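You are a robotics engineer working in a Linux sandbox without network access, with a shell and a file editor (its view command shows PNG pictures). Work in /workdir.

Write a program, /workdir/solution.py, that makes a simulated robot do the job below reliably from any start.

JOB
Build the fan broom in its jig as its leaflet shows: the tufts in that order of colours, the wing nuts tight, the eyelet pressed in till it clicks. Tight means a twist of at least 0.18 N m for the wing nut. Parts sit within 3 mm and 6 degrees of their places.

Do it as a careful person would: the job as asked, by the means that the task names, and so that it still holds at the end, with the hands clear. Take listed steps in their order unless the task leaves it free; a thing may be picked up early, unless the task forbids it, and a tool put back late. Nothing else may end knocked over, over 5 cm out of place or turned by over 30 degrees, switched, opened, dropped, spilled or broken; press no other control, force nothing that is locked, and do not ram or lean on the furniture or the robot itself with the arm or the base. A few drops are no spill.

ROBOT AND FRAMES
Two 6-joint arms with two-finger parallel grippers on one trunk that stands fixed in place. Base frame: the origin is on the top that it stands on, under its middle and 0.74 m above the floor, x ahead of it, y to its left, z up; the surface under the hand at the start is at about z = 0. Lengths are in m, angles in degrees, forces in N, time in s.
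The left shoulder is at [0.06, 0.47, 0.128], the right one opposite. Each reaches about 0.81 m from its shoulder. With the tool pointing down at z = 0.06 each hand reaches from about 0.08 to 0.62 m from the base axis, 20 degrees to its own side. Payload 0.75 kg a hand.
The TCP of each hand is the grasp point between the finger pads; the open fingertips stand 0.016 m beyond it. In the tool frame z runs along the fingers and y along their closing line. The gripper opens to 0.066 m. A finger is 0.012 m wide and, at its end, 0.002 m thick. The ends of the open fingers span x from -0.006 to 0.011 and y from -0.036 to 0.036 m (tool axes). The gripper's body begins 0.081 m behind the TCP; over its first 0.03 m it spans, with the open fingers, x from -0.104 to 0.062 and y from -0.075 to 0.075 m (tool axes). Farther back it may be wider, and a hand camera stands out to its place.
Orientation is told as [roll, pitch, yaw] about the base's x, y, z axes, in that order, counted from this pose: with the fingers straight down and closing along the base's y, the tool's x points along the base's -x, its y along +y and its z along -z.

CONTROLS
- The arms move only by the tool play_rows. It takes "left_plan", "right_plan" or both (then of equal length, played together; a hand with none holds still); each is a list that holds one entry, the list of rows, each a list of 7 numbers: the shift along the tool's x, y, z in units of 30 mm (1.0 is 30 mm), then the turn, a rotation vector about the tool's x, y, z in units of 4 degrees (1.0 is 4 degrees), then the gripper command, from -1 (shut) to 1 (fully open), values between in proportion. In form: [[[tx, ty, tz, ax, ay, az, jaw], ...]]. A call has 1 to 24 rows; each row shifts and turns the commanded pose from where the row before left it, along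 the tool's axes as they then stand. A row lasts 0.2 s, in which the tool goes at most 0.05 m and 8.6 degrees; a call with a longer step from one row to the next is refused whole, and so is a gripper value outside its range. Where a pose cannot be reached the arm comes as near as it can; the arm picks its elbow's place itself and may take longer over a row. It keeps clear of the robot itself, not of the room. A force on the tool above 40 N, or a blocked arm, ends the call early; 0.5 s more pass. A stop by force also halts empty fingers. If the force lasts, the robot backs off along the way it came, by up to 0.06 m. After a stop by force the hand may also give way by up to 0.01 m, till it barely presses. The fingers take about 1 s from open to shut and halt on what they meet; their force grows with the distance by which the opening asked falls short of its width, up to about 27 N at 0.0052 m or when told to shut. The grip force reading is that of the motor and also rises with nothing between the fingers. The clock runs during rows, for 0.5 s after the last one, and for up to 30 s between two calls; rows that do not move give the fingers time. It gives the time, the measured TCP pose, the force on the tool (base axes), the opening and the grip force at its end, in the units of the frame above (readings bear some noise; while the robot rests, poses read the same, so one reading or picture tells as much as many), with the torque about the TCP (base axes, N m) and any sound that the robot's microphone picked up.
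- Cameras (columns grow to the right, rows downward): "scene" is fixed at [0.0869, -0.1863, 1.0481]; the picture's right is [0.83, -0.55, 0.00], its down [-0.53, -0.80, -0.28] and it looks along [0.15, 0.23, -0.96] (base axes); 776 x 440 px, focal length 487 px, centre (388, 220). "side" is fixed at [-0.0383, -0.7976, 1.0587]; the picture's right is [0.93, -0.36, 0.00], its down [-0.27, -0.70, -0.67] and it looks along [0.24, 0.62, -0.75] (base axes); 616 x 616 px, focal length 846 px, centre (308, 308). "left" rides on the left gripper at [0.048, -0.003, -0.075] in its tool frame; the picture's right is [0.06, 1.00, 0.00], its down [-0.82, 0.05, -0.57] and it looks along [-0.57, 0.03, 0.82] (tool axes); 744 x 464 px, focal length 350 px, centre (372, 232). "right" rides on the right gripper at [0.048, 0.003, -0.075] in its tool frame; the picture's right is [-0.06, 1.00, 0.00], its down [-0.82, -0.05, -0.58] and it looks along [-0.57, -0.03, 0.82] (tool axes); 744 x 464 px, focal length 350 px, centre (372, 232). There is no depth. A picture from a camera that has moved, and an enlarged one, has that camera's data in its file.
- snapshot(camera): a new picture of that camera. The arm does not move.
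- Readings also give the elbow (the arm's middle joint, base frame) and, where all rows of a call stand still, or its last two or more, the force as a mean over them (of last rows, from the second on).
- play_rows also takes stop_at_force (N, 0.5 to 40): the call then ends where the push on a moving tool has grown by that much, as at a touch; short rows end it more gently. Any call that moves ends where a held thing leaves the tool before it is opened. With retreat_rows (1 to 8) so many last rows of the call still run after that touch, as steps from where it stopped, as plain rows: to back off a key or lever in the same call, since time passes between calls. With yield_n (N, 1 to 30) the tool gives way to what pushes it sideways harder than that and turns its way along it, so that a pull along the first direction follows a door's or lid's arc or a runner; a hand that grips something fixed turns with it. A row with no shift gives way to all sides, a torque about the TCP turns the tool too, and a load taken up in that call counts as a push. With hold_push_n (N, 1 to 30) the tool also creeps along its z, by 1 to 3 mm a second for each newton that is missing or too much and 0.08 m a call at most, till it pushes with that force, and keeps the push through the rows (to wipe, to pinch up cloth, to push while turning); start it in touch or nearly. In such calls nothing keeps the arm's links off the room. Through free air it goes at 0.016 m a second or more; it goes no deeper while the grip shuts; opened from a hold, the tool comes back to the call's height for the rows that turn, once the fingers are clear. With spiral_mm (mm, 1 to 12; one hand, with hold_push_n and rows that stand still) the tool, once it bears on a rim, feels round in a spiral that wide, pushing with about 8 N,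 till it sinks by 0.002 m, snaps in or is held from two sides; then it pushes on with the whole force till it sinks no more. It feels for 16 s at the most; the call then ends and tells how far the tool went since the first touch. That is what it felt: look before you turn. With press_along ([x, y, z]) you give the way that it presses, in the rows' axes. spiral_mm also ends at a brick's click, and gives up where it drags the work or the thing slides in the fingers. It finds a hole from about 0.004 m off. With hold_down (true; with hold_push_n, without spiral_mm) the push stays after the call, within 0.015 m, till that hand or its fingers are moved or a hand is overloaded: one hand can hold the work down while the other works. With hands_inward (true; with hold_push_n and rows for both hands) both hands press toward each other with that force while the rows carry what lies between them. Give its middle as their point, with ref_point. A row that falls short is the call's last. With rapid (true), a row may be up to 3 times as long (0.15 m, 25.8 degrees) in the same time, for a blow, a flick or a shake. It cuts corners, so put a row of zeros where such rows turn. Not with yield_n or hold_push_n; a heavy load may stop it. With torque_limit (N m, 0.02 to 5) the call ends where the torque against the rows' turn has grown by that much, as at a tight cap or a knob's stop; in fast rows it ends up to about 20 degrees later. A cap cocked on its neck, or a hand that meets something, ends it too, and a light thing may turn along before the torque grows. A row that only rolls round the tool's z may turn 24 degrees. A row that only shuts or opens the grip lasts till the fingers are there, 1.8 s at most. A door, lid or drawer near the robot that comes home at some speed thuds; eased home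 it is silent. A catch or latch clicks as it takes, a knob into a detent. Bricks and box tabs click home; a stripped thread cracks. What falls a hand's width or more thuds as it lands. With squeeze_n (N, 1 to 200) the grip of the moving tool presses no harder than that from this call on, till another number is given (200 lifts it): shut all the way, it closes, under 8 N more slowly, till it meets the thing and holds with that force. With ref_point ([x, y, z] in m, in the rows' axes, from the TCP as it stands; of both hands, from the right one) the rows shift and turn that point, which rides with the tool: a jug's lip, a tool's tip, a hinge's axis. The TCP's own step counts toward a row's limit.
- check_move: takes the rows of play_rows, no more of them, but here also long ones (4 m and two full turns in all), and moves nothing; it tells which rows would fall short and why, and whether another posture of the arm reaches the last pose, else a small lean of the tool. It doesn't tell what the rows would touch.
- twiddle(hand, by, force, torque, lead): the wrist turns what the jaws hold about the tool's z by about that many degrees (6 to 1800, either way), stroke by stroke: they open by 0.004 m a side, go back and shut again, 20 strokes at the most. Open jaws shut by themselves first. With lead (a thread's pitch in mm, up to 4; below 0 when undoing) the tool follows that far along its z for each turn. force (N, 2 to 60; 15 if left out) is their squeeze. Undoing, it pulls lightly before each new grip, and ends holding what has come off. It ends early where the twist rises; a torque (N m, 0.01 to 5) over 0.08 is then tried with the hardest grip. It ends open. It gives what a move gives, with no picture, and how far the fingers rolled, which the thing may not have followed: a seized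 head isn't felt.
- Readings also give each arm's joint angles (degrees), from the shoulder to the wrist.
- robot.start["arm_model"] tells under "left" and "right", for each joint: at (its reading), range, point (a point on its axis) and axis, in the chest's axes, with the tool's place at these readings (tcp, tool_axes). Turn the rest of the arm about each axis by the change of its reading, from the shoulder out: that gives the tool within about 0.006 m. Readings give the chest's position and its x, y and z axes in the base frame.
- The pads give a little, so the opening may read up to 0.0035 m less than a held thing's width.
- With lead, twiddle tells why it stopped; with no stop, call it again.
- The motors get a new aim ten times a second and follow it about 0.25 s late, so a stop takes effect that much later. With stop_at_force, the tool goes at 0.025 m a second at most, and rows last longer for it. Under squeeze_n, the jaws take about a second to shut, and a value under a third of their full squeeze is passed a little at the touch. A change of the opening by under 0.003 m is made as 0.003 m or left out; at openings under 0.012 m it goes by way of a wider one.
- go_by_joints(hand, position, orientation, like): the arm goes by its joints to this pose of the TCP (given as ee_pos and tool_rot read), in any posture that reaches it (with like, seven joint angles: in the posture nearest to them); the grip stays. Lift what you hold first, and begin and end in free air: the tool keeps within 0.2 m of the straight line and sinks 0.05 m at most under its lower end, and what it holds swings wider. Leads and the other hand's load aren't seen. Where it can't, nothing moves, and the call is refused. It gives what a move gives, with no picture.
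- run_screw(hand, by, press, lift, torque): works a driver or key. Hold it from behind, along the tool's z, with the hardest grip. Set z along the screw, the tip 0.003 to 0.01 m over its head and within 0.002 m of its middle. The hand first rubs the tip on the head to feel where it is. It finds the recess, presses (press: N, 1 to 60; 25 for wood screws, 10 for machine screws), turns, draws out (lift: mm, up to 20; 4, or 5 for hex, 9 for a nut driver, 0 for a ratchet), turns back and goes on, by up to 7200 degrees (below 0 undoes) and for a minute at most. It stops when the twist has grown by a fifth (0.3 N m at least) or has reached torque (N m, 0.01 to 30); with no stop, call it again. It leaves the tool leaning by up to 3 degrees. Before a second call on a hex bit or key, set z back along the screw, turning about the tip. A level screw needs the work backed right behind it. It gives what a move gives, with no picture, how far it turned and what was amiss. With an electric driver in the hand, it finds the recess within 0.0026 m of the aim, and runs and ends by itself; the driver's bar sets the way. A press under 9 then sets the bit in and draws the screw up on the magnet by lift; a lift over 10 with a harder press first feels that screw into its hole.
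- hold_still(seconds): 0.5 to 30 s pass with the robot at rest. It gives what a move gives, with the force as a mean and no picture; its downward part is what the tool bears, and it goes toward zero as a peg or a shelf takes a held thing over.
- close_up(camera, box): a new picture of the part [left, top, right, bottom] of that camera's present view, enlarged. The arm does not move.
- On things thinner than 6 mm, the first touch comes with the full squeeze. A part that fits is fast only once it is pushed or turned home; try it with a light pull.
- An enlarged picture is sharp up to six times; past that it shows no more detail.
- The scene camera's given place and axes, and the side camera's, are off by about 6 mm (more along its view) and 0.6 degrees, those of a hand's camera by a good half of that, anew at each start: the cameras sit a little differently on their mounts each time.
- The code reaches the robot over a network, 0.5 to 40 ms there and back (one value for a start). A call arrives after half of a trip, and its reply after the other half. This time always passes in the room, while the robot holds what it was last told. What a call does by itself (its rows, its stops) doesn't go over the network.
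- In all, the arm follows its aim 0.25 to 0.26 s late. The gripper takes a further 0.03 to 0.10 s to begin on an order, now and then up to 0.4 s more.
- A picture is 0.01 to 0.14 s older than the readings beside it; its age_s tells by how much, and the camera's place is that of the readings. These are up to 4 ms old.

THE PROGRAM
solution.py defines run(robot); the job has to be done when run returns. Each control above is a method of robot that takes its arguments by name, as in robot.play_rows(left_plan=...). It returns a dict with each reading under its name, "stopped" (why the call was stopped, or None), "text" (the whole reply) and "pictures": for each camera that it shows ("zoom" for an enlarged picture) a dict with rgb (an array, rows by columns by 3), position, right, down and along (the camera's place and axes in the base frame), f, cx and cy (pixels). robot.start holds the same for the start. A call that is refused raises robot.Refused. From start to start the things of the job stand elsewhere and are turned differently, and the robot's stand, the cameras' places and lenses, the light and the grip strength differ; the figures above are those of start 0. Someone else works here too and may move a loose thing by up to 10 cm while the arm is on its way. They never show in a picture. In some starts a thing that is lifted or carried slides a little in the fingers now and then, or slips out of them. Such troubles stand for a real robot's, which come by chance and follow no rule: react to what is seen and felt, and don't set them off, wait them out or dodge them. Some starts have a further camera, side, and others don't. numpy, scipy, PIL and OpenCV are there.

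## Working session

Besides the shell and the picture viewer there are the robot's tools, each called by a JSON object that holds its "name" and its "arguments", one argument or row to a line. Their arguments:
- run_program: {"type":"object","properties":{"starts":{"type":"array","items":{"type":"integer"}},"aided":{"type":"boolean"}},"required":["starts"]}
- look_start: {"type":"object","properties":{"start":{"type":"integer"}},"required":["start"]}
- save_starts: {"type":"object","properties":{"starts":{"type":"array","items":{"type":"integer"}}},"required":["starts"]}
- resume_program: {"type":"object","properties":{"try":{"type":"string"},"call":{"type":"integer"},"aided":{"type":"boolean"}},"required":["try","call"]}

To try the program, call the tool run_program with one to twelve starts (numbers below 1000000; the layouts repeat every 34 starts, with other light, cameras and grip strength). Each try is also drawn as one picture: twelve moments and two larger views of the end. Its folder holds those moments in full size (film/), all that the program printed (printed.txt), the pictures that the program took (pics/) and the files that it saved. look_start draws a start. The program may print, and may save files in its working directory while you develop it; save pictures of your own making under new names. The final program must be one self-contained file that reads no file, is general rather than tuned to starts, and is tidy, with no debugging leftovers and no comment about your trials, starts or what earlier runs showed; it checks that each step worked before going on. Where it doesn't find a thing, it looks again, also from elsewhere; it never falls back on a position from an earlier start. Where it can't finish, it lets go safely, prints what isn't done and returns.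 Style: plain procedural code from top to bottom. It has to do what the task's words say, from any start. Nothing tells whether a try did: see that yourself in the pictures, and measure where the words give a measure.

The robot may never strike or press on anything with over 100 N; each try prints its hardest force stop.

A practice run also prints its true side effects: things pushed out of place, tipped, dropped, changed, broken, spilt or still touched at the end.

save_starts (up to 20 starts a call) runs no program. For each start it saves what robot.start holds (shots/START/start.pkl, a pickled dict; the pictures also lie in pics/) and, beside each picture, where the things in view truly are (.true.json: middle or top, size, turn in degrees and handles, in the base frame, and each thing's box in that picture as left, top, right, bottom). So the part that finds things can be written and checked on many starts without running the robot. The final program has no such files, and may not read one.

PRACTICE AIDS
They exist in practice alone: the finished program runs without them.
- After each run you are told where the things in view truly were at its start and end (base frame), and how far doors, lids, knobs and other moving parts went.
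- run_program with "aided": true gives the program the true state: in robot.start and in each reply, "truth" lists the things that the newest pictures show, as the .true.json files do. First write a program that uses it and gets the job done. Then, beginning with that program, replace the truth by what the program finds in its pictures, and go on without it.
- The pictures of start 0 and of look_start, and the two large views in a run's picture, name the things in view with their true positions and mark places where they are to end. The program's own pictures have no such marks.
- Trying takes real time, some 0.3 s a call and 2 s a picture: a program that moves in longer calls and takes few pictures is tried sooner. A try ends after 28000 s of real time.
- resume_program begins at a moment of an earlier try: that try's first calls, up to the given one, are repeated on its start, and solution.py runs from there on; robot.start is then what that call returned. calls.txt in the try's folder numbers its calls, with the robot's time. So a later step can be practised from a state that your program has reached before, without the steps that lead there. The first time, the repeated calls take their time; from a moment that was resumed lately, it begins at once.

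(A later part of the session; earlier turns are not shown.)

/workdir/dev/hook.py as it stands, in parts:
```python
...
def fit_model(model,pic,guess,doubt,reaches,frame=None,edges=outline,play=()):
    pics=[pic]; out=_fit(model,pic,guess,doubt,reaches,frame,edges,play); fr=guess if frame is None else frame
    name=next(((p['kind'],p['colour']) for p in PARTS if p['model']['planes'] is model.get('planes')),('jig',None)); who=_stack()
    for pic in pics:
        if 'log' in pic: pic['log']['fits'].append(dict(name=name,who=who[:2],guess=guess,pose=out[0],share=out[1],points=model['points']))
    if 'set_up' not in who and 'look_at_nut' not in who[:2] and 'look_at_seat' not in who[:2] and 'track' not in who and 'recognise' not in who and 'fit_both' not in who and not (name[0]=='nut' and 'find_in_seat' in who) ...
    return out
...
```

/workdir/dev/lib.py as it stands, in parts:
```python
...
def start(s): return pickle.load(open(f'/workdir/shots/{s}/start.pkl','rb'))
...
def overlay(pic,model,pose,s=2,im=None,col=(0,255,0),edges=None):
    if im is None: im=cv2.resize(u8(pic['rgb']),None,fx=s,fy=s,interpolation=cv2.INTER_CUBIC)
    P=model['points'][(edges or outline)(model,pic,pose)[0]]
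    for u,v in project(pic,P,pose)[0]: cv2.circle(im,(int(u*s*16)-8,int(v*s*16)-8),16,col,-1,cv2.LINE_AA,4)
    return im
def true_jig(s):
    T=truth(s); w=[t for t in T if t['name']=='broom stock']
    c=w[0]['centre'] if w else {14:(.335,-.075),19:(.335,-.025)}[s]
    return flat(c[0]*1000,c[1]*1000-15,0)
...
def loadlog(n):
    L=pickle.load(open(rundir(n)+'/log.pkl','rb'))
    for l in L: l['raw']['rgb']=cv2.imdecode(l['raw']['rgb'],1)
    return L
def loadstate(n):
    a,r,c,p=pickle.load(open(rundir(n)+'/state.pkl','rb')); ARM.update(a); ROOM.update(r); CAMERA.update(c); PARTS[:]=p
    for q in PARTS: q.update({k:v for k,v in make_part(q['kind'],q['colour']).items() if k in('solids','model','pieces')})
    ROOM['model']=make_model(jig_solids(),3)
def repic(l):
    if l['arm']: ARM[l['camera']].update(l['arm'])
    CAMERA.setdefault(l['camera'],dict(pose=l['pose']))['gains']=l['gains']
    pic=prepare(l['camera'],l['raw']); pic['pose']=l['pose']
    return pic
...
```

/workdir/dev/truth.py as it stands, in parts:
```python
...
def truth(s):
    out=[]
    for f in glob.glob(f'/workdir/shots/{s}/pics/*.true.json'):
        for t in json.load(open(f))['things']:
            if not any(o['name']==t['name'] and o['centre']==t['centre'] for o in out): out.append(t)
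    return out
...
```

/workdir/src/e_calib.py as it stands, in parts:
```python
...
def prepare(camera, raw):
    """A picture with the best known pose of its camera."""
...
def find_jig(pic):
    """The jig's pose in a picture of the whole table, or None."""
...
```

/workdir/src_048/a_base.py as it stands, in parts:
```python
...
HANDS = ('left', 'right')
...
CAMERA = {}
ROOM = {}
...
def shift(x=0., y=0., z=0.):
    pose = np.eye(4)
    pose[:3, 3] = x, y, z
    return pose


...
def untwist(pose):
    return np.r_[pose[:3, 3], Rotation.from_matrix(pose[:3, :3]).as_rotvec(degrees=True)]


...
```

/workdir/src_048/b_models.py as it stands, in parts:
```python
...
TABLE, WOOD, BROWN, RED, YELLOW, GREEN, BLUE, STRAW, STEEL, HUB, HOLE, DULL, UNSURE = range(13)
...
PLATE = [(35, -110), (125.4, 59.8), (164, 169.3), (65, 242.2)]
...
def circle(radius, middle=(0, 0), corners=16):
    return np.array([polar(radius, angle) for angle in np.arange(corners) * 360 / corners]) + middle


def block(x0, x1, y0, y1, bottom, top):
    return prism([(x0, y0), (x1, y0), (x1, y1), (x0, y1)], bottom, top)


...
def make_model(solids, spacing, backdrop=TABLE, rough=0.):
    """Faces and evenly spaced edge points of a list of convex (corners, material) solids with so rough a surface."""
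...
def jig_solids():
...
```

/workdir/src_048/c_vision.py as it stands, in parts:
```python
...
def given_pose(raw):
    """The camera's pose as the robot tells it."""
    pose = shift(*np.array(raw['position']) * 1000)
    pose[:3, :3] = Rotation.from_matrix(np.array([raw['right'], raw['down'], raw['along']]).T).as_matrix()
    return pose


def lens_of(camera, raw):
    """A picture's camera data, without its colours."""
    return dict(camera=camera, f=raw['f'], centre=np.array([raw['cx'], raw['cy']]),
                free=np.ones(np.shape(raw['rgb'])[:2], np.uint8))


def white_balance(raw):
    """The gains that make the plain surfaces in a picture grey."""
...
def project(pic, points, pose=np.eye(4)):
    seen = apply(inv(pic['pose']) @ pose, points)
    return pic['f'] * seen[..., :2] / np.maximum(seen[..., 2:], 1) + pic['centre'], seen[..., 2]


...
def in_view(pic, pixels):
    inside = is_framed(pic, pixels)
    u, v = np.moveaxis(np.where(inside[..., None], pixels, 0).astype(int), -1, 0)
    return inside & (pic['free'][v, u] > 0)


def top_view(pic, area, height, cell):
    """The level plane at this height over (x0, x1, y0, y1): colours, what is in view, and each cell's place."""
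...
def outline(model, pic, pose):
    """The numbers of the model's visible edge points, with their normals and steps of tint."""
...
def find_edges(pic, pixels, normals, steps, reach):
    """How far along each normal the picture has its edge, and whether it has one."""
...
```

View /workdir/viz/hem.png

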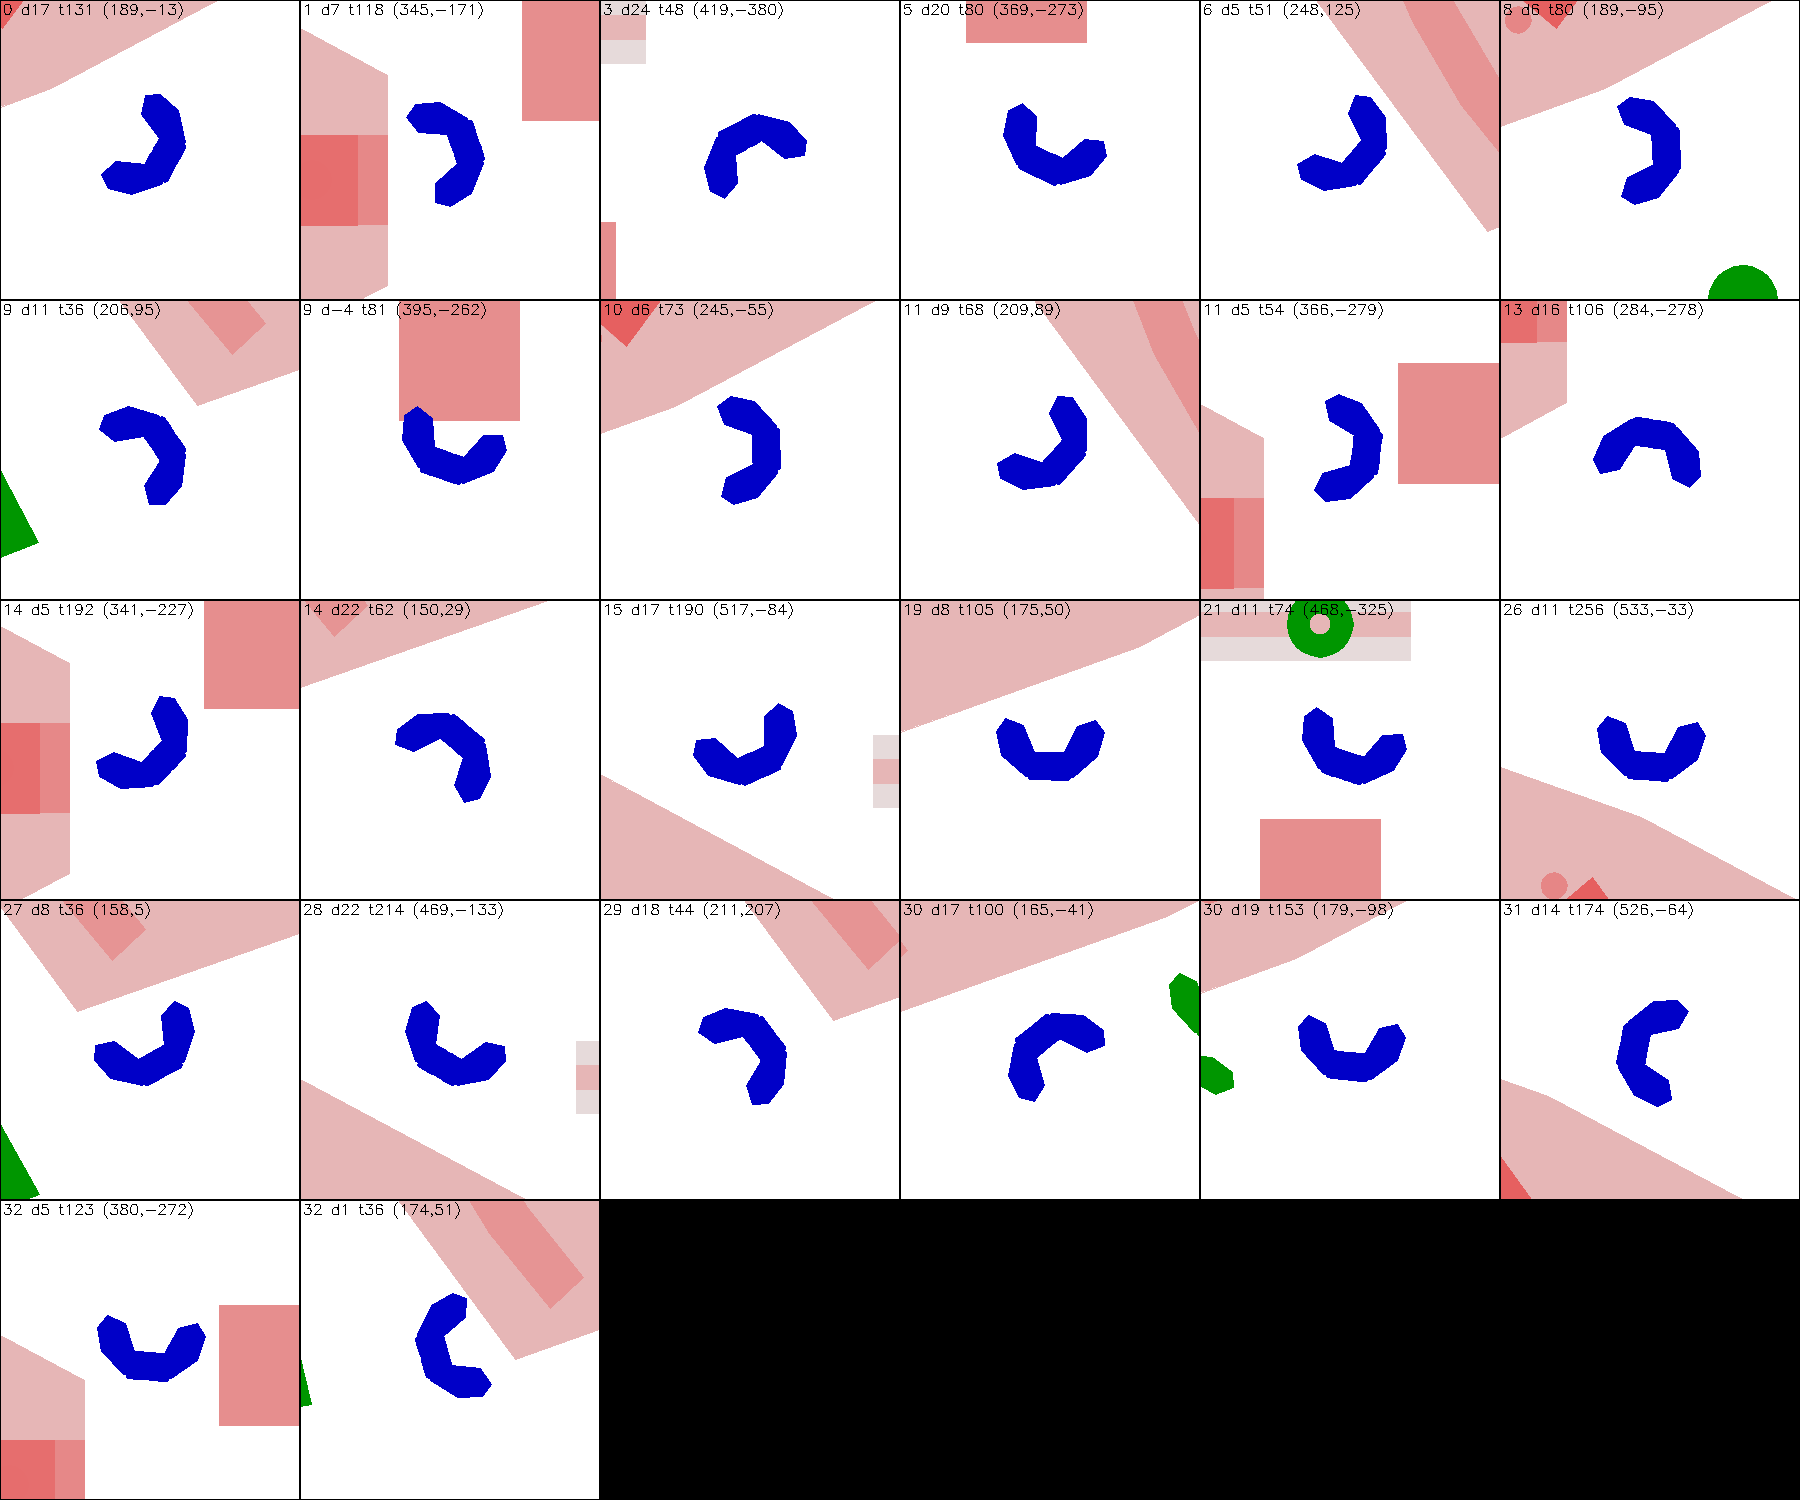

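```bash
cd /workdir; cat > /tmp/blk.py <<'EOF'
ims=[]
for s in [9,1,11,14,32,5,21,13,2,3,4,7]:
    st=start(s); J=true_jig(s)
    raw=st['pictures']['scene']; CAMERA['scene']=dict(lens_of('scene',raw),gains=white_balance(raw),pose=given_pose(raw))
    pic=prepare('scene',raw); ROOM['model']=make_model(jig_solids(),3)
    seen=find_jig(dict(pic,free=pic['free'].copy()))
    if seen is None: print(s,'no'); continue
    pic['pose']=J@inv(seen)@pic['pose']
    px=project(pic,block(20,60,-195,-155,0,22),J)[0]; c=px.mean(0); S=4
    x0,y0=int(c[0]-50),int(c[1]-50)
    im=cv2.resize(u8(np.pad(pic['rgb'],((60,60),(60,60),(0,0)))[y0+60:y0+160,x0+60:x0+160]),None,fx=S,fy=S,interpolation=cv2.INTER_CUBIC)
    for u,v in px: cv2.circle(im,(int((u-x0)*S),int((v-y0)*S)),2,(0,255,0),-1)
    cv2.putText(im,str(s),(2,14),0,.5,(255,0,0)); ims.append(im)
while len(ims)%4: ims.append(ims[0]*0)
cv2.imwrite('/workdir/viz/blk.png',np.vstack([np.hstack(ims[i:i+4]) for i in range(0,len(ims),4)])[...,::-1])
print([ (t['name'],t['centre'],t['size']) for t in truth(9) if not any(w in t['name'] for w in ('tuft','nut','washer'))])
EOF
dev/py < /tmp/blk.py
```

```text
[('clamp bar', [0.294, -0.402, 0.005], [0.086, 0.209, 0.009]), ('hanging eyelet', [0.547, -0.343, 0.011], [0.023, 0.023, 0.021]), ('broom stock', [0.385, -0.075, 0.033], [0.23, 0.21, 0.043])]
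```

View /workdir/viz/blk.png

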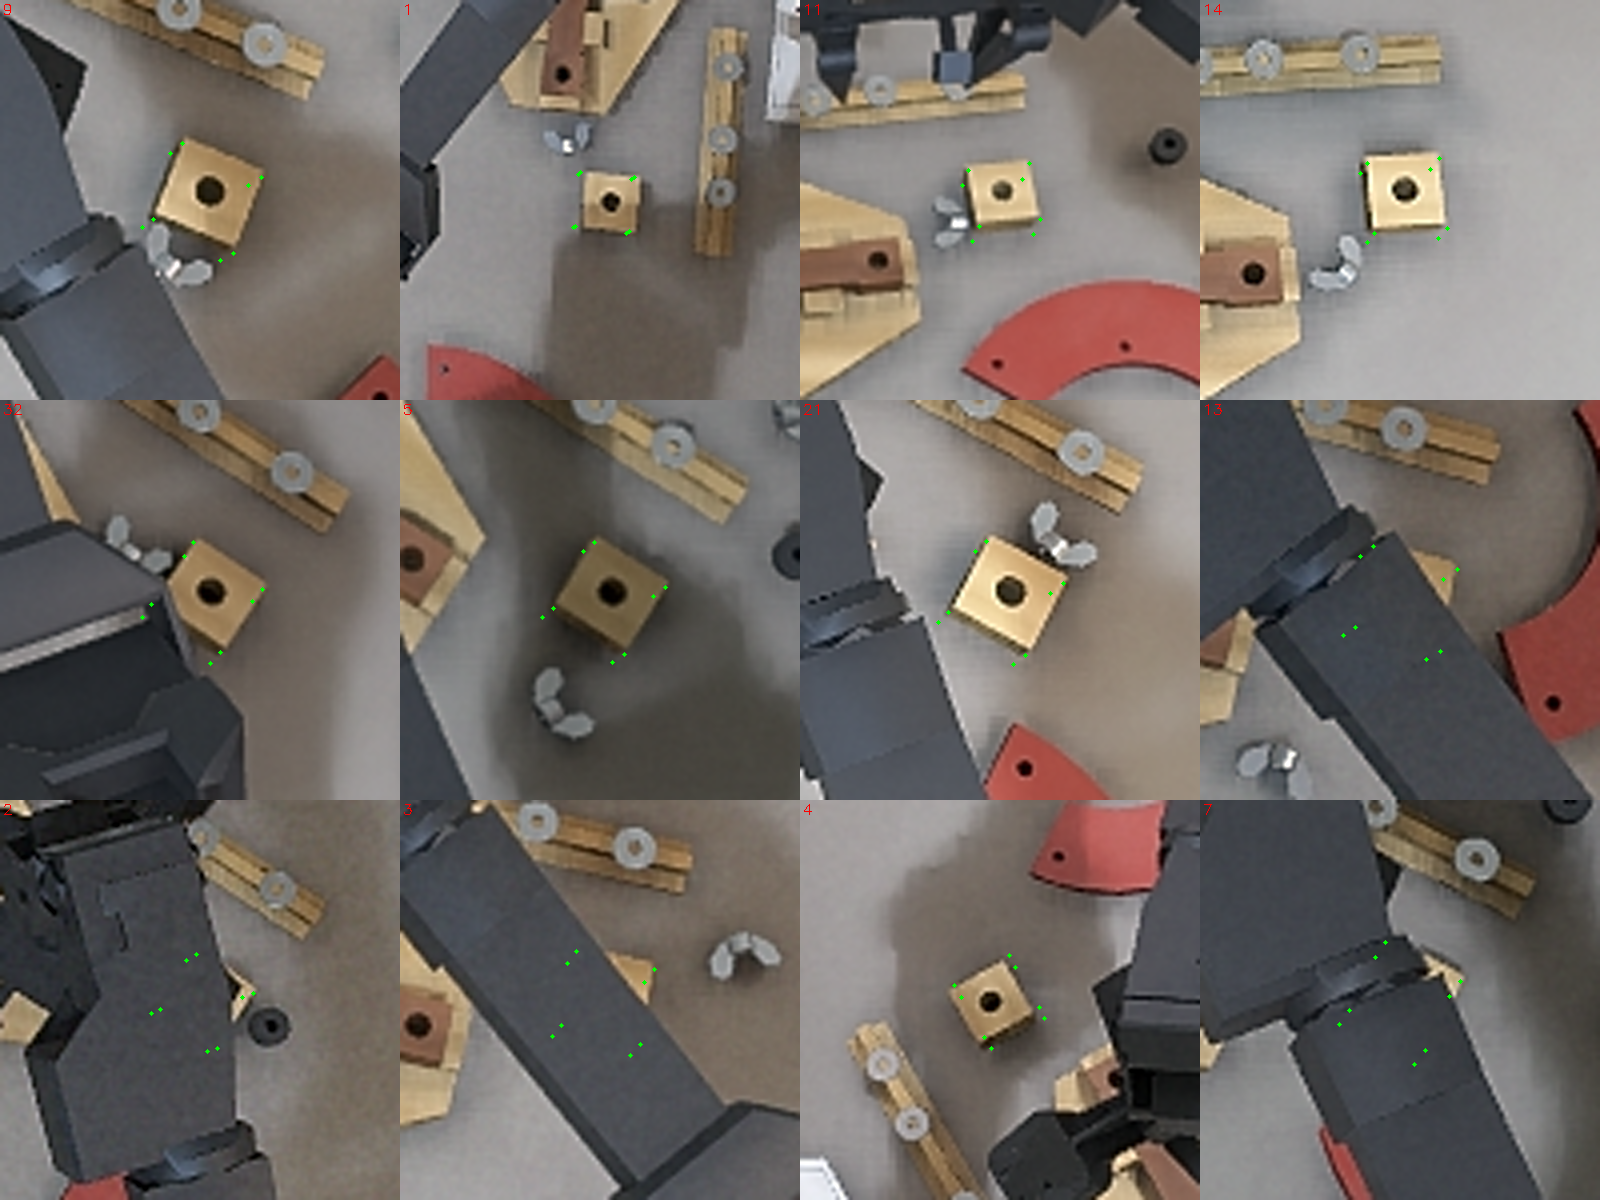

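```bash
cd /workdir; sed -n 1,207p src/c_vision.py | grep -n "^def \|\"\"\"" | head -50; grep -n "def fit_model" -A48 src/c_vision.py
```

```text
7:def given_pose(raw):
8:    """The camera's pose as the robot tells it."""
14:def lens_of(camera, raw):
15:    """A picture's camera data, without its colours."""
20:def white_balance(raw):
21:    """The gains that make the plain surfaces in a picture grey."""
29:def tint_of(rgb):
30:    """Red against green and green against blue, which shade hardly changes."""
34:def project(pic, points, pose=np.eye(4)):
39:def sample(image, pixels, border=cv2.BORDER_REPLICATE):
44:def is_framed(pic, pixels):
48:def in_view(pic, pixels):
54:def top_view(pic, area, height, cell):
55:    """The level plane at this height over (x0, x1, y0, y1): colours, what is in view, and each cell's place."""
65:def first_hit(model, pic, pose, pixels):
66:    """Material, depth and surface normal of the model at these pixels."""
81:def differ(first, second, crease):
82:    """Whether two hits lie on other materials, or on either side of a crease in metal."""
86:def outline(model, pic, pose):
87:    """The numbers of the model's visible edge points, with their normals and steps of tint."""
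106:def find_edges(pic, pixels, normals, steps, reach):
107:    """How far along each normal the picture has its edge, and whether it has one."""
128:def fit_model(model, pic, guess, doubt, reaches, frame=None, edges=outline, play=()):
129:    """Move the model onto the picture's edges, held to the guess by its doubt along and about the frame's axes.
133:    """
165:def best_matches(layers, stencil, yaws):
166:    """For each cell, the best correlation of the layers with the stencil of each yaw, and that yaw."""
176:def paint(solids, pose, radius, cell):
177:    """The footprint of convex solids in a square of cells about the origin."""
186:def likeness(rgb, material, width=.11):
190:def spot_jig(pic, area, yaws):
191:    """The jig's rough pose from its two wood colours, and how much of it matches."""
128:def fit_model(model, pic, guess, doubt, reaches, frame=None, edges=outline, play=()):
129-    """Move the model onto the picture's edges, held to the guess by its doubt along and about the frame's axes.
130-
131-    With a play, and doubts for it, the jig's plate and the clamp may also move against the stock, each in x, y and yaw.
132-    Gives the pose, the share of the outline that fits, the number of fitting points, the spread left and the play.
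133-    """
134-    frame = guess if frame is None else frame
135-    start, doubt, rest = np.r_[np.zeros(6), play], np.array(doubt, float), inv(frame) @ guess
136-    move, grain = start, max(1., model['rough'] * pic['f'] / norm(pic['pose'][:3, 3] - frame[:3, 3]))
137-    for reach in (max(3, int(reach / grain)) for reach in reaches):
138-        shown, normals, steps = edges(model, pic, frame @ twist(move[:6]) @ rest)
139-
140-        def placed(vector):
141-            points = model['points'][shown]
142-            for materials, loose in zip(LOOSE, vector[6:].reshape(-1, 3)):
143-                points = np.where(np.isin(model['owners'][shown, None], materials), apply(flat(*loose), points), points)
144-            return project(pic, points, frame @ twist(vector[:6]) @ rest)[0]
145-
146-        pixels = placed(move)
147-        offsets, found = find_edges(pic, pixels, normals * grain, steps, reach) if len(shown) else (0, np.zeros(0, bool))
148-        if found.sum() < 8:
149-            return guess, 0., 0, doubt, play
150-
151-        def misfit(vector):
152-            return (((placed(vector) - pixels) * normals).sum(1) / grain - offsets)[found]
153-
154-        for k in range(6):
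155-            error = misfit(move)
156-            slopes = np.array([(misfit(move + e * 1e-3) - error) * 1e3 for e in np.eye(len(move))]).T
157-            scale = max(.5, reach / 2 * .6 ** k)
158-            weights = 1 / (1 + (error / scale) ** 2) / (2 * scale) ** 2
159-            stiffness = slopes.T @ (slopes * weights[:, None]) + np.diag(doubt ** -2)
160-            move = move - np.linalg.solve(stiffness, slopes.T @ (weights * error) + (move - start) / doubt ** 2)
161-    fitting = int((np.abs(misfit(move)) < 1).sum())
162-    return frame @ twist(move[:6]) @ rest, fitting / len(shown), fitting, np.sqrt(np.diag(inv(stiffness))), move[6:]
163-
164-
165-def best_matches(layers, stencil, yaws):
166-    """For each cell, the best correlation of the layers with the stencil of each yaw, and that yaw."""
167-    best, best_yaw = np.full(layers[0].shape, -np.inf, np.float32), np.zeros(layers[0].shape)
168-    for yaw in yaws:
169-        score = sum(cv2.filter2D(np.float32(layer), -1, np.float32(kernel), borderType=cv2.BORDER_CONSTANT)
170-                    for layer, kernel in zip(layers, stencil(yaw)))
171-        best_yaw[score > best] = yaw
172-        best = np.maximum(best, score)
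173-    return best, best_yaw
174-
175-
176-def paint(solids, pose, radius, cell):
```

```bash
cd /workdir; cat > /tmp/blk2.py <<'EOF'
# fit block and rail relative to the plate in hand pictures
JM=make_model(jig_solids(),3)
import collections
res=collections.defaultdict(list); ims=[]
for st in (1,48,32,6):
    L=loadlog((49,st)); loadstate((49,st))
    for l in L:
        if l['camera'] not in HANDS or l['jig'] is None or l['raw']['f']>500: continue
        if l['arm'] is None: continue
        pic=repic(l); J=l['jig']
        px,d=project(pic,block(25,65,-195,-155,0,22),J)
        if not in_view(pic,px).all() or d.max()>330: continue
        pose,share,cnt,_,play=fit_model(JM,pic,J,np.r_[4,4,4,1,1,1,np.array([1.5,2,1,1.2,1,.6])/2],(14,8,4,3),J@shift(0,-60,20),play=np.zeros(6))
        if share<.5 or cnt<100: continue
        best=None
        for w in (36,38,40,42):
          for h in (14,16,18,20,22,24):
            M=make_model([(block(-w/2,w/2,-w/2,w/2,0,h),WOOD)],1)
            g=pose@shift(45,-175,0)
            p,s,c=fit_model(M,pic,g,(5,5,.3,.1,.1,1),(14,8,4,3))[:3]
            if best is None or s>best[0]: best=(s,w,h,untwist(inv(pose)@p).round(1))
        print(st,l['stack'][1:3],'%.2f'%share,cnt,best)
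        if len(ims)<4 and best[0]>.5: 
            im=overlay(pic,JM,pose,1); M=make_model([(s_,WOOD) for s_ in (block(121, 129, -205, -35, 0, 12), block(113, 137, -205, -35, 0, 3),block(25,65,-195,-155,0,22))],2)
            ims.append(overlay(pic,M,pose,1,im,(255,0,0)))
cv2.imwrite('/workdir/viz/blk.png',np.vstack([np.hstack(ims[i:i+2]) for i in range(0,4,2)])[...,::-1])
EOF
dev/py < /tmp/blk2.py
```

```text
Traceback (most recent call last):
  File "/tmp/snip3297.py", line 28, in <module>
    cv2.imwrite('/workdir/viz/blk.png',np.vstack([np.hstack(ims[i:i+2]) for i in range(0,4,2)])[...,::-1])
                                                  ~~~~~~~~~^^^^^^^^^^^^
ValueError: need at least one array to concatenate
```

View /workdir/viz/blk.png

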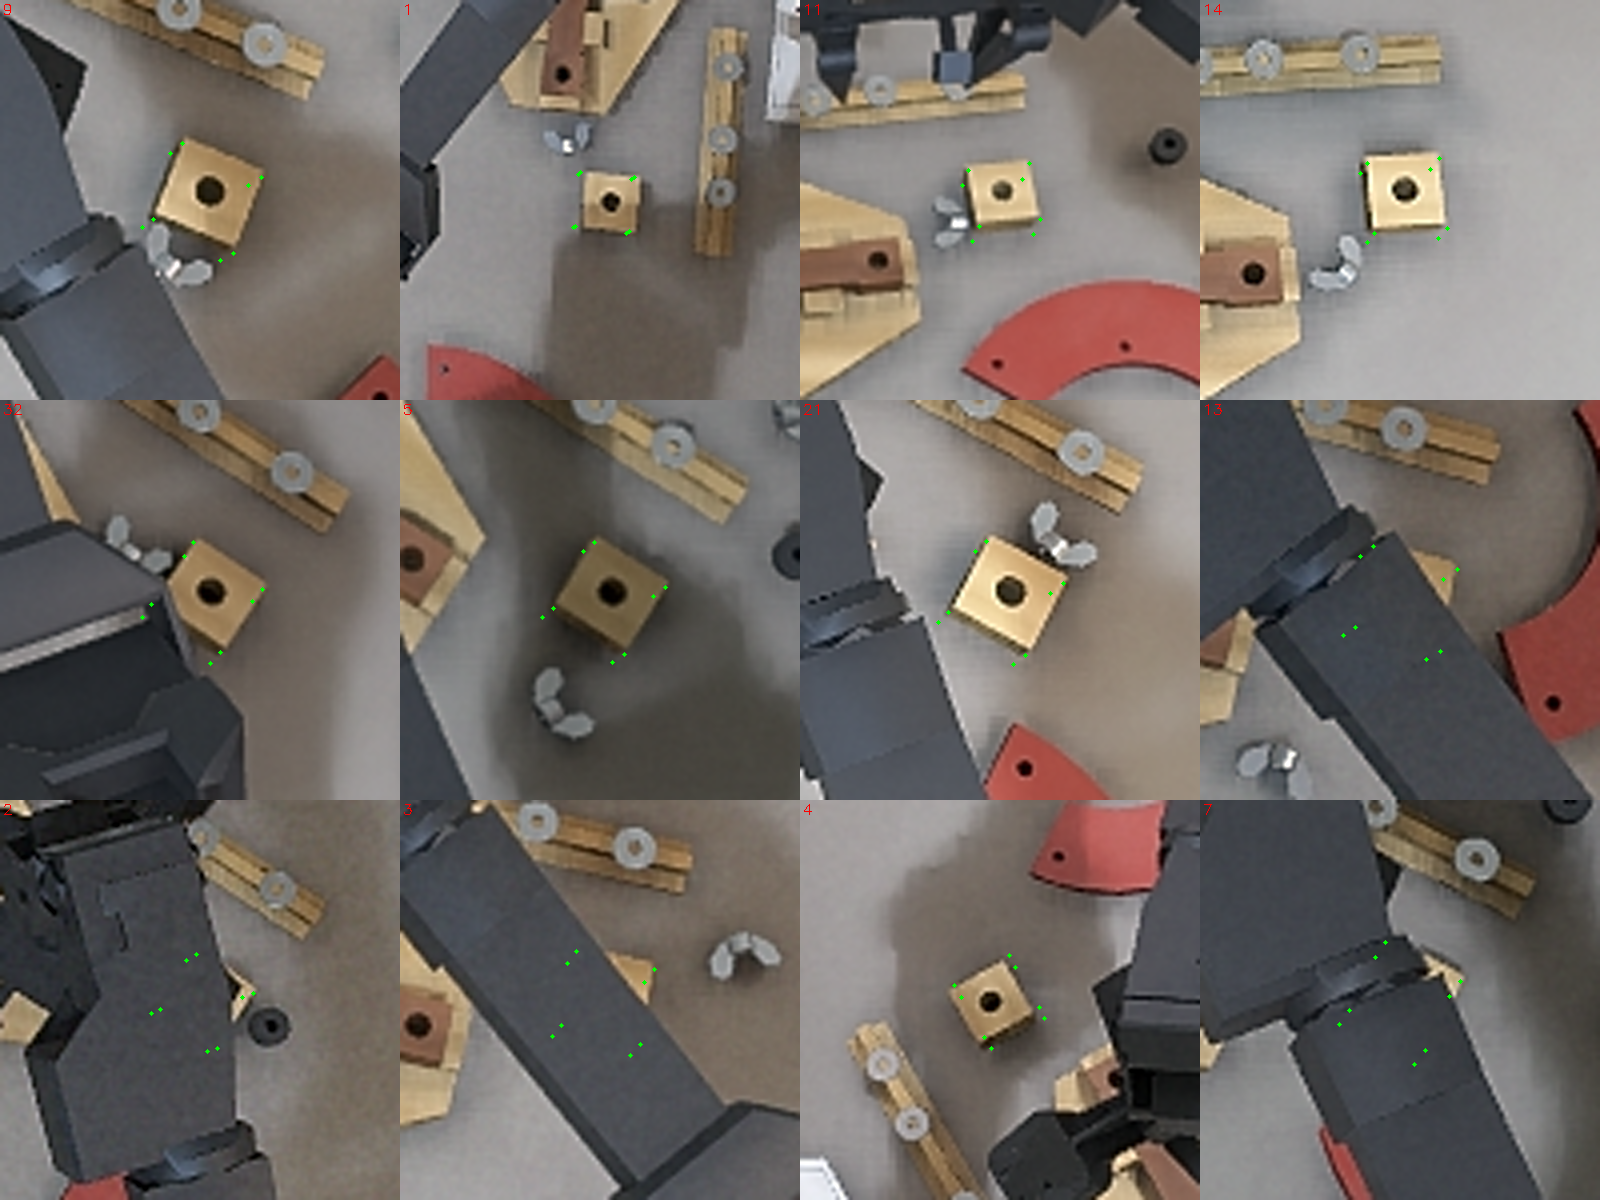

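```bash
cd /workdir; cat > /tmp/blk2.py <<'EOF'
JM=make_model(jig_solids(),3)
ims=[]
for st in (1,48,32,6,36):
    L=loadlog((49,st)); loadstate((49,st)); n=0
    for i,l in enumerate(L):
        if l['camera'] not in HANDS or l['jig'] is None or l['arm'] is None or i<10: continue
        pic=repic(l); J=l['jig']
        px,d=project(pic,block(25,65,-195,-155,0,22),J)
        if in_view(pic,px).mean()<.85 or d.max()>400 or d.min()<10: continue
        n+=1
        if n>3: break
        pose=J
        best=None
        for w in (36,38,40,42):
          for h in (14,16,18,20,22,24):
            M=make_model([(block(-w/2,w/2,-w/2,w/2,0,h),WOOD)],1)
            g=pose@shift(45,-175,0)
            p,s,c=fit_model(M,pic,g,(5,5,1,.1,.1,1),(24,14,8,4,3))[:3]
            if best is None or s>best[0]: best=(round(s,2),w,h,untwist(inv(pose)@p).round(1))
        print(st,i,l['stack'][1:3],int(pic['f']),int(d.mean()),best)
        if len(ims)<6 and n<3: 
            im=overlay(pic,JM,pose,1); M=make_model([(s_,WOOD) for s_ in (block(121, 129, -205, -35, 0, 12), block(113, 137, -205, -35, 0, 3),block(25,65,-195,-155,0,22))],2)
            ims.append(cv2.resize(overlay(pic,M,pose,1,im,(255,0,0)),(744,464)))
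while len(ims)%2: ims.append(ims[0]*0)
cv2.imwrite('/workdir/viz/blk.png',np.vstack([np.hstack(ims[i:i+2]) for i in range(0,len(ims),2)])[...,::-1])
EOF
dev/py < /tmp/blk2.py
```

```text
1 96 ['look_at_seat', 'check_seat'] 350 295 (0.96, 40, 18, array([  44.5, -174.5,   -0. ,   -0. ,   -0. ,   -0.1]))
1 179 ['look_at_seat', 'look_at_nut'] 350 322 (0.95, 40, 18, array([  45.2, -174.2,   -0.6,   -0. ,   -0. ,   -0.2]))
48 132 ['scan', 'search'] 350 369 (0.96, 40, 18, array([  44.6, -176.1,    0.7,    0. ,   -0. ,   -0. ]))
48 134 ['take_close', 'scan'] 1399 369 (0.97, 40, 18, array([  44.8, -176.2,    0.9,    0. ,   -0.1,    0.1]))
48 152 ['look_at_seat', 'stray_tufts'] 350 365 (0.99, 40, 18, array([  45.4, -175.8,    0.1,   -0. ,   -0. ,    0. ]))
32 47 ['look_at_seat', 'stray_tufts'] 350 371 (0.91, 40, 18, array([  44.9, -175.2,   -0.2,   -0. ,   -0. ,    0.1]))
32 58 ['look_at_seat', 'stray_tufts'] 350 370 (0.91, 40, 18, array([  45. , -174.5,   -0.1,   -0. ,   -0. ,    0.2]))
32 80 ['look_at_seat', 'stray_tufts'] 350 369 (0.91, 40, 18, array([  44.4, -174.3,   -0.2,   -0. ,   -0. ,    0.1]))
6 74 ['look_at_seat', 'check_seat'] 350 354 (0.98, 40, 18, array([  45.8, -176. ,    0.4,   -0. ,   -0. ,   -0.1]))
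6 96 ['look_at_seat', 'check_seat'] 350 362 (0.97, 40, 18, array([  45.5, -176.7,    0.3,   -0. ,   -0. ,   -0.1]))
6 98 ['look_at_seat', 'stray_tufts'] 350 360 (1.0, 40, 18, array([  44.7, -175.1,   -0.7,    0. ,   -0. ,    0.1]))
36 73 ['look_at_seat', 'check_seat'] 350 364 (0.91, 40, 18, array([  46.4, -175.3,   -0.1,   -0. ,   -0. ,   -0. ]))
36 84 ['look_at_seat', 'check_seat'] 350 365 (0.97, 40, 18, array([  46. , -174.5,    1.3,   -0. ,   -0. ,   -0.4]))
36 110 ['look_at_seat', 'check_seat'] 350 353 (0.96, 40, 18, array([  45.4, -175.6,    0.9,   -0. ,    0. ,   -0.3]))
```

View /workdir/viz/blk.png

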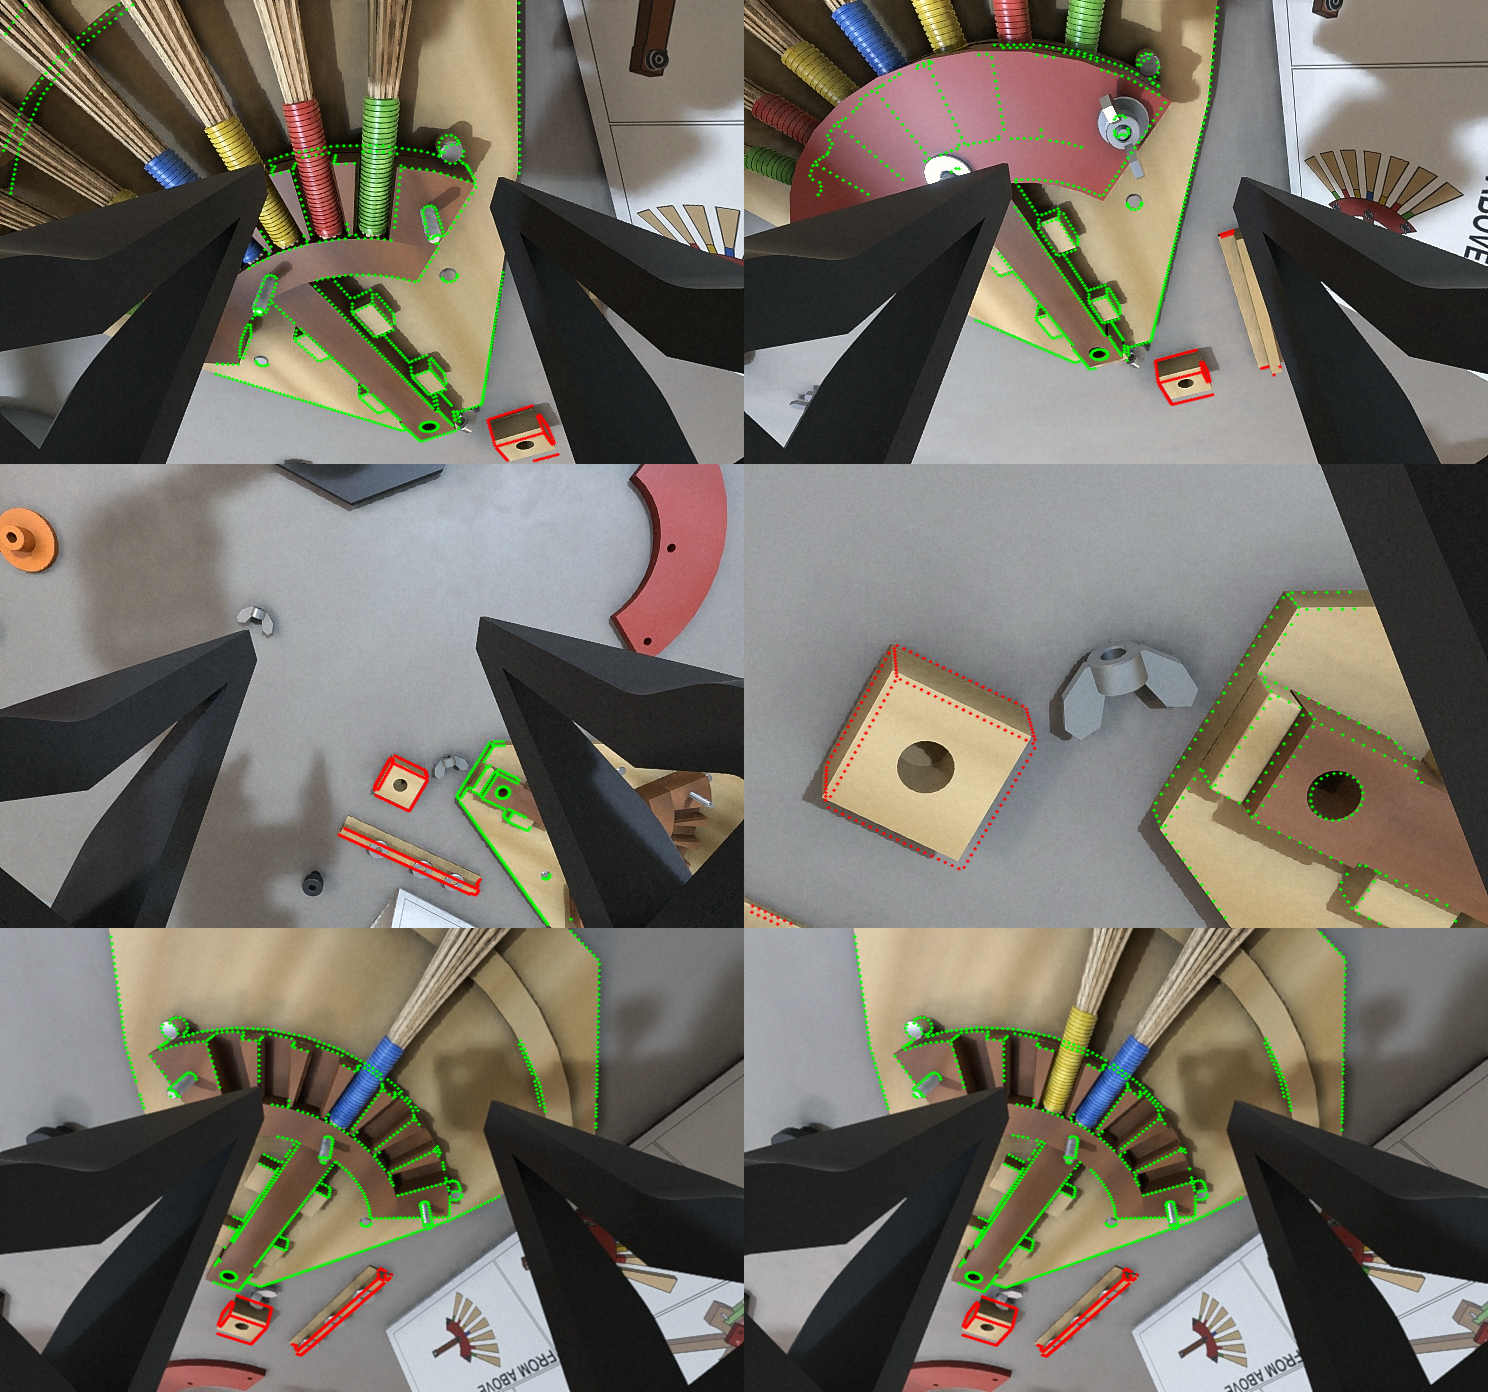

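```bash
cd /workdir; cat > /tmp/blk3.py <<'EOF'
JM=make_model(jig_solids(),3)
def best_of(pic,pose,mk,vals,sel):
    out=[]
    for v in vals:
        M=make_model(mk(v),1); sh,nr,stp=outline(M,pic,pose); P=M['points'][sh]; k=sel(P,v)
        if k.sum()<10: out.append(np.nan); continue
        px=project(pic,P[k],pose)[0]; off,found=find_edges(pic,px,nr[k],stp[k],3)
        out.append(((np.abs(off)<1.2)&found).mean())
    return np.array(out)
ims=[]
for st in (1,48,32):
    L=loadlog((49,st)); loadstate((49,st)); n=0
    for i,l in enumerate(L):
        if l['camera'] not in HANDS or l['jig'] is None or l['arm'] is None or i<10: continue
        pic=repic(l); J=l['jig']
        px,d=project(pic,block(-35,35,-114,-70,0,22),J)
        if in_view(pic,px).mean()<.85 or pic['f']/d.mean()<2 or d.min()<10: continue
        n+=1
        if n>4: break
        pose,share,cnt=fit_model(JM,pic,J,(3,3,2,.3,.3,.5),(24,14,8,4,3),J@shift(0,-85,30))[:3]
        vals=np.arange(-118,-108,.5)
        r=best_of(pic,pose,lambda v:[(block(-33,33,v,-60,0,12),WOOD)],vals,lambda P,v:(np.abs(P[:,1]-v)<.1)&(np.abs(P[:,0])<30))
        print(st,i,'%.2f'%share,int(pic['f']/d.mean()),'end',vals[np.nanargmax(r)] if np.isfinite(r).any() else None,np.nanmax(r).round(2))
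        if n<3:
            rgb,seen,pl=top_view(dict(pic,pose=inv(pose)@pic['pose']),(-60,80,-200,-60),12,.25); im=u8(rgb).copy()
            for x in range(-60,80,10): cv2.line(im,(int((x+60)*4),0),(int((x+60)*4),8),(255,0,0))
            ij=lambda p:(int((p[0]+60)*4),int((p[1]+200)*4))
            cv2.polylines(im,[np.array([ij(p) for p in PLATE])],True,(0,255,0),1); ims.append(im)
print(ims[0].shape)
while len(ims)%3: ims.append(ims[0]*0)
cv2.imwrite('/workdir/viz/blk.png',np.vstack([np.hstack(ims[i:i+3]) for i in range(0,len(ims),3)])[...,::-1])
EOF
dev/py < /tmp/blk3.py 2>&1 | grep -v Warn
```

```text
Traceback (most recent call last):
  File "/tmp/snip3340.py", line 31, in <module>
    print(ims[0].shape)
          ~~~^^^
IndexError: list index out of range
```

View /workdir/viz/blk.png

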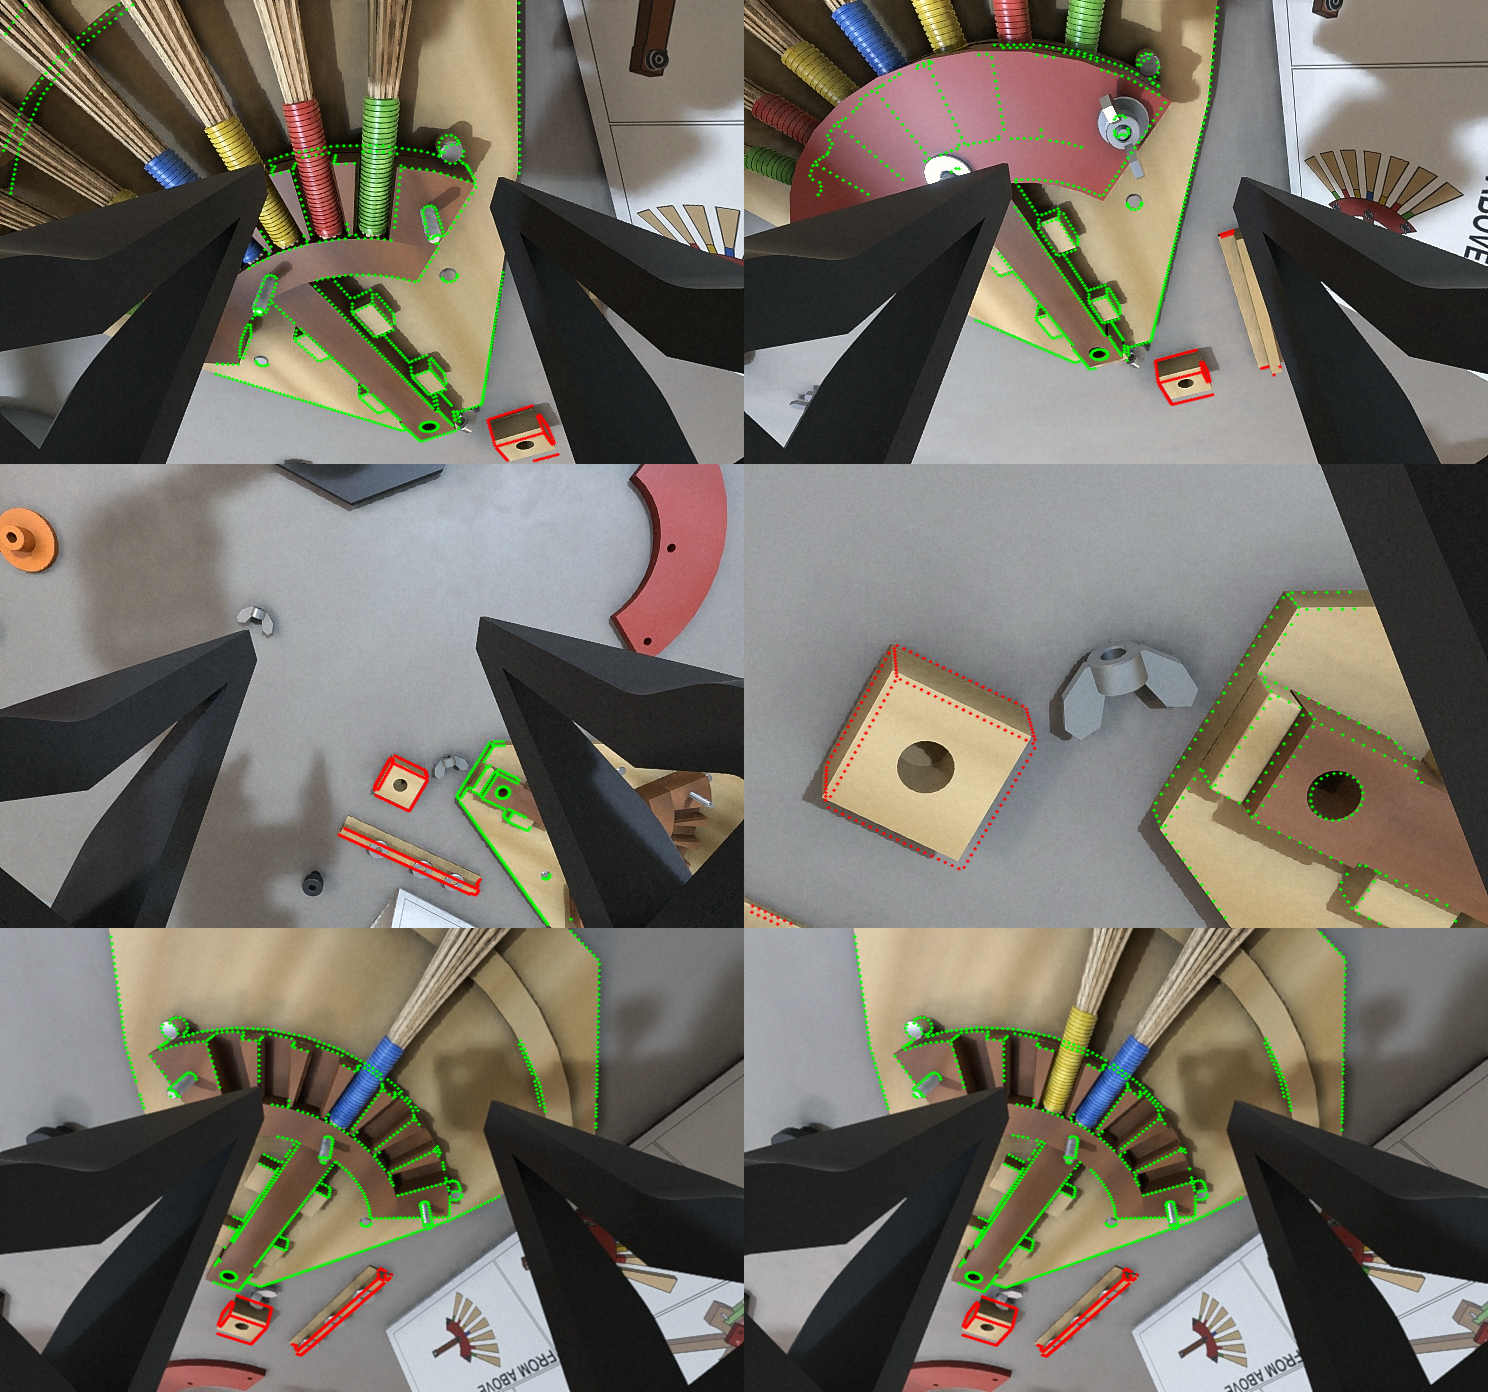

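```bash
cd /workdir; cat > /tmp/blk3.py <<'EOF'
JM=make_model(jig_solids(),3)
L=loadlog((49,48)); loadstate((49,48)); l=L[134]; pic=repic(l); J=l['jig']
im=overlay(pic,JM,J,3)
M=make_model([(s_,WOOD) for s_ in (block(121, 129, -205, -35, 0, 12), block(113, 137, -205, -35, 0, 3),block(25,65,-195,-155,0,18))],2)
a=overlay(pic,M,J,3,im,(255,0,0))[300:1300,700:2000]
l=L[132]; pic=repic(l); b=overlay(pic,M,J,6,None,(255,0,0))[330*6:445*6,320*6:320*6+1300]
cv2.imwrite('/workdir/viz/blk.png',np.vstack([a,b])[...,::-1])
EOF
dev/py < /tmp/blk3.py 2>&1 | grep -v Warn
```

```text
(no output)
```

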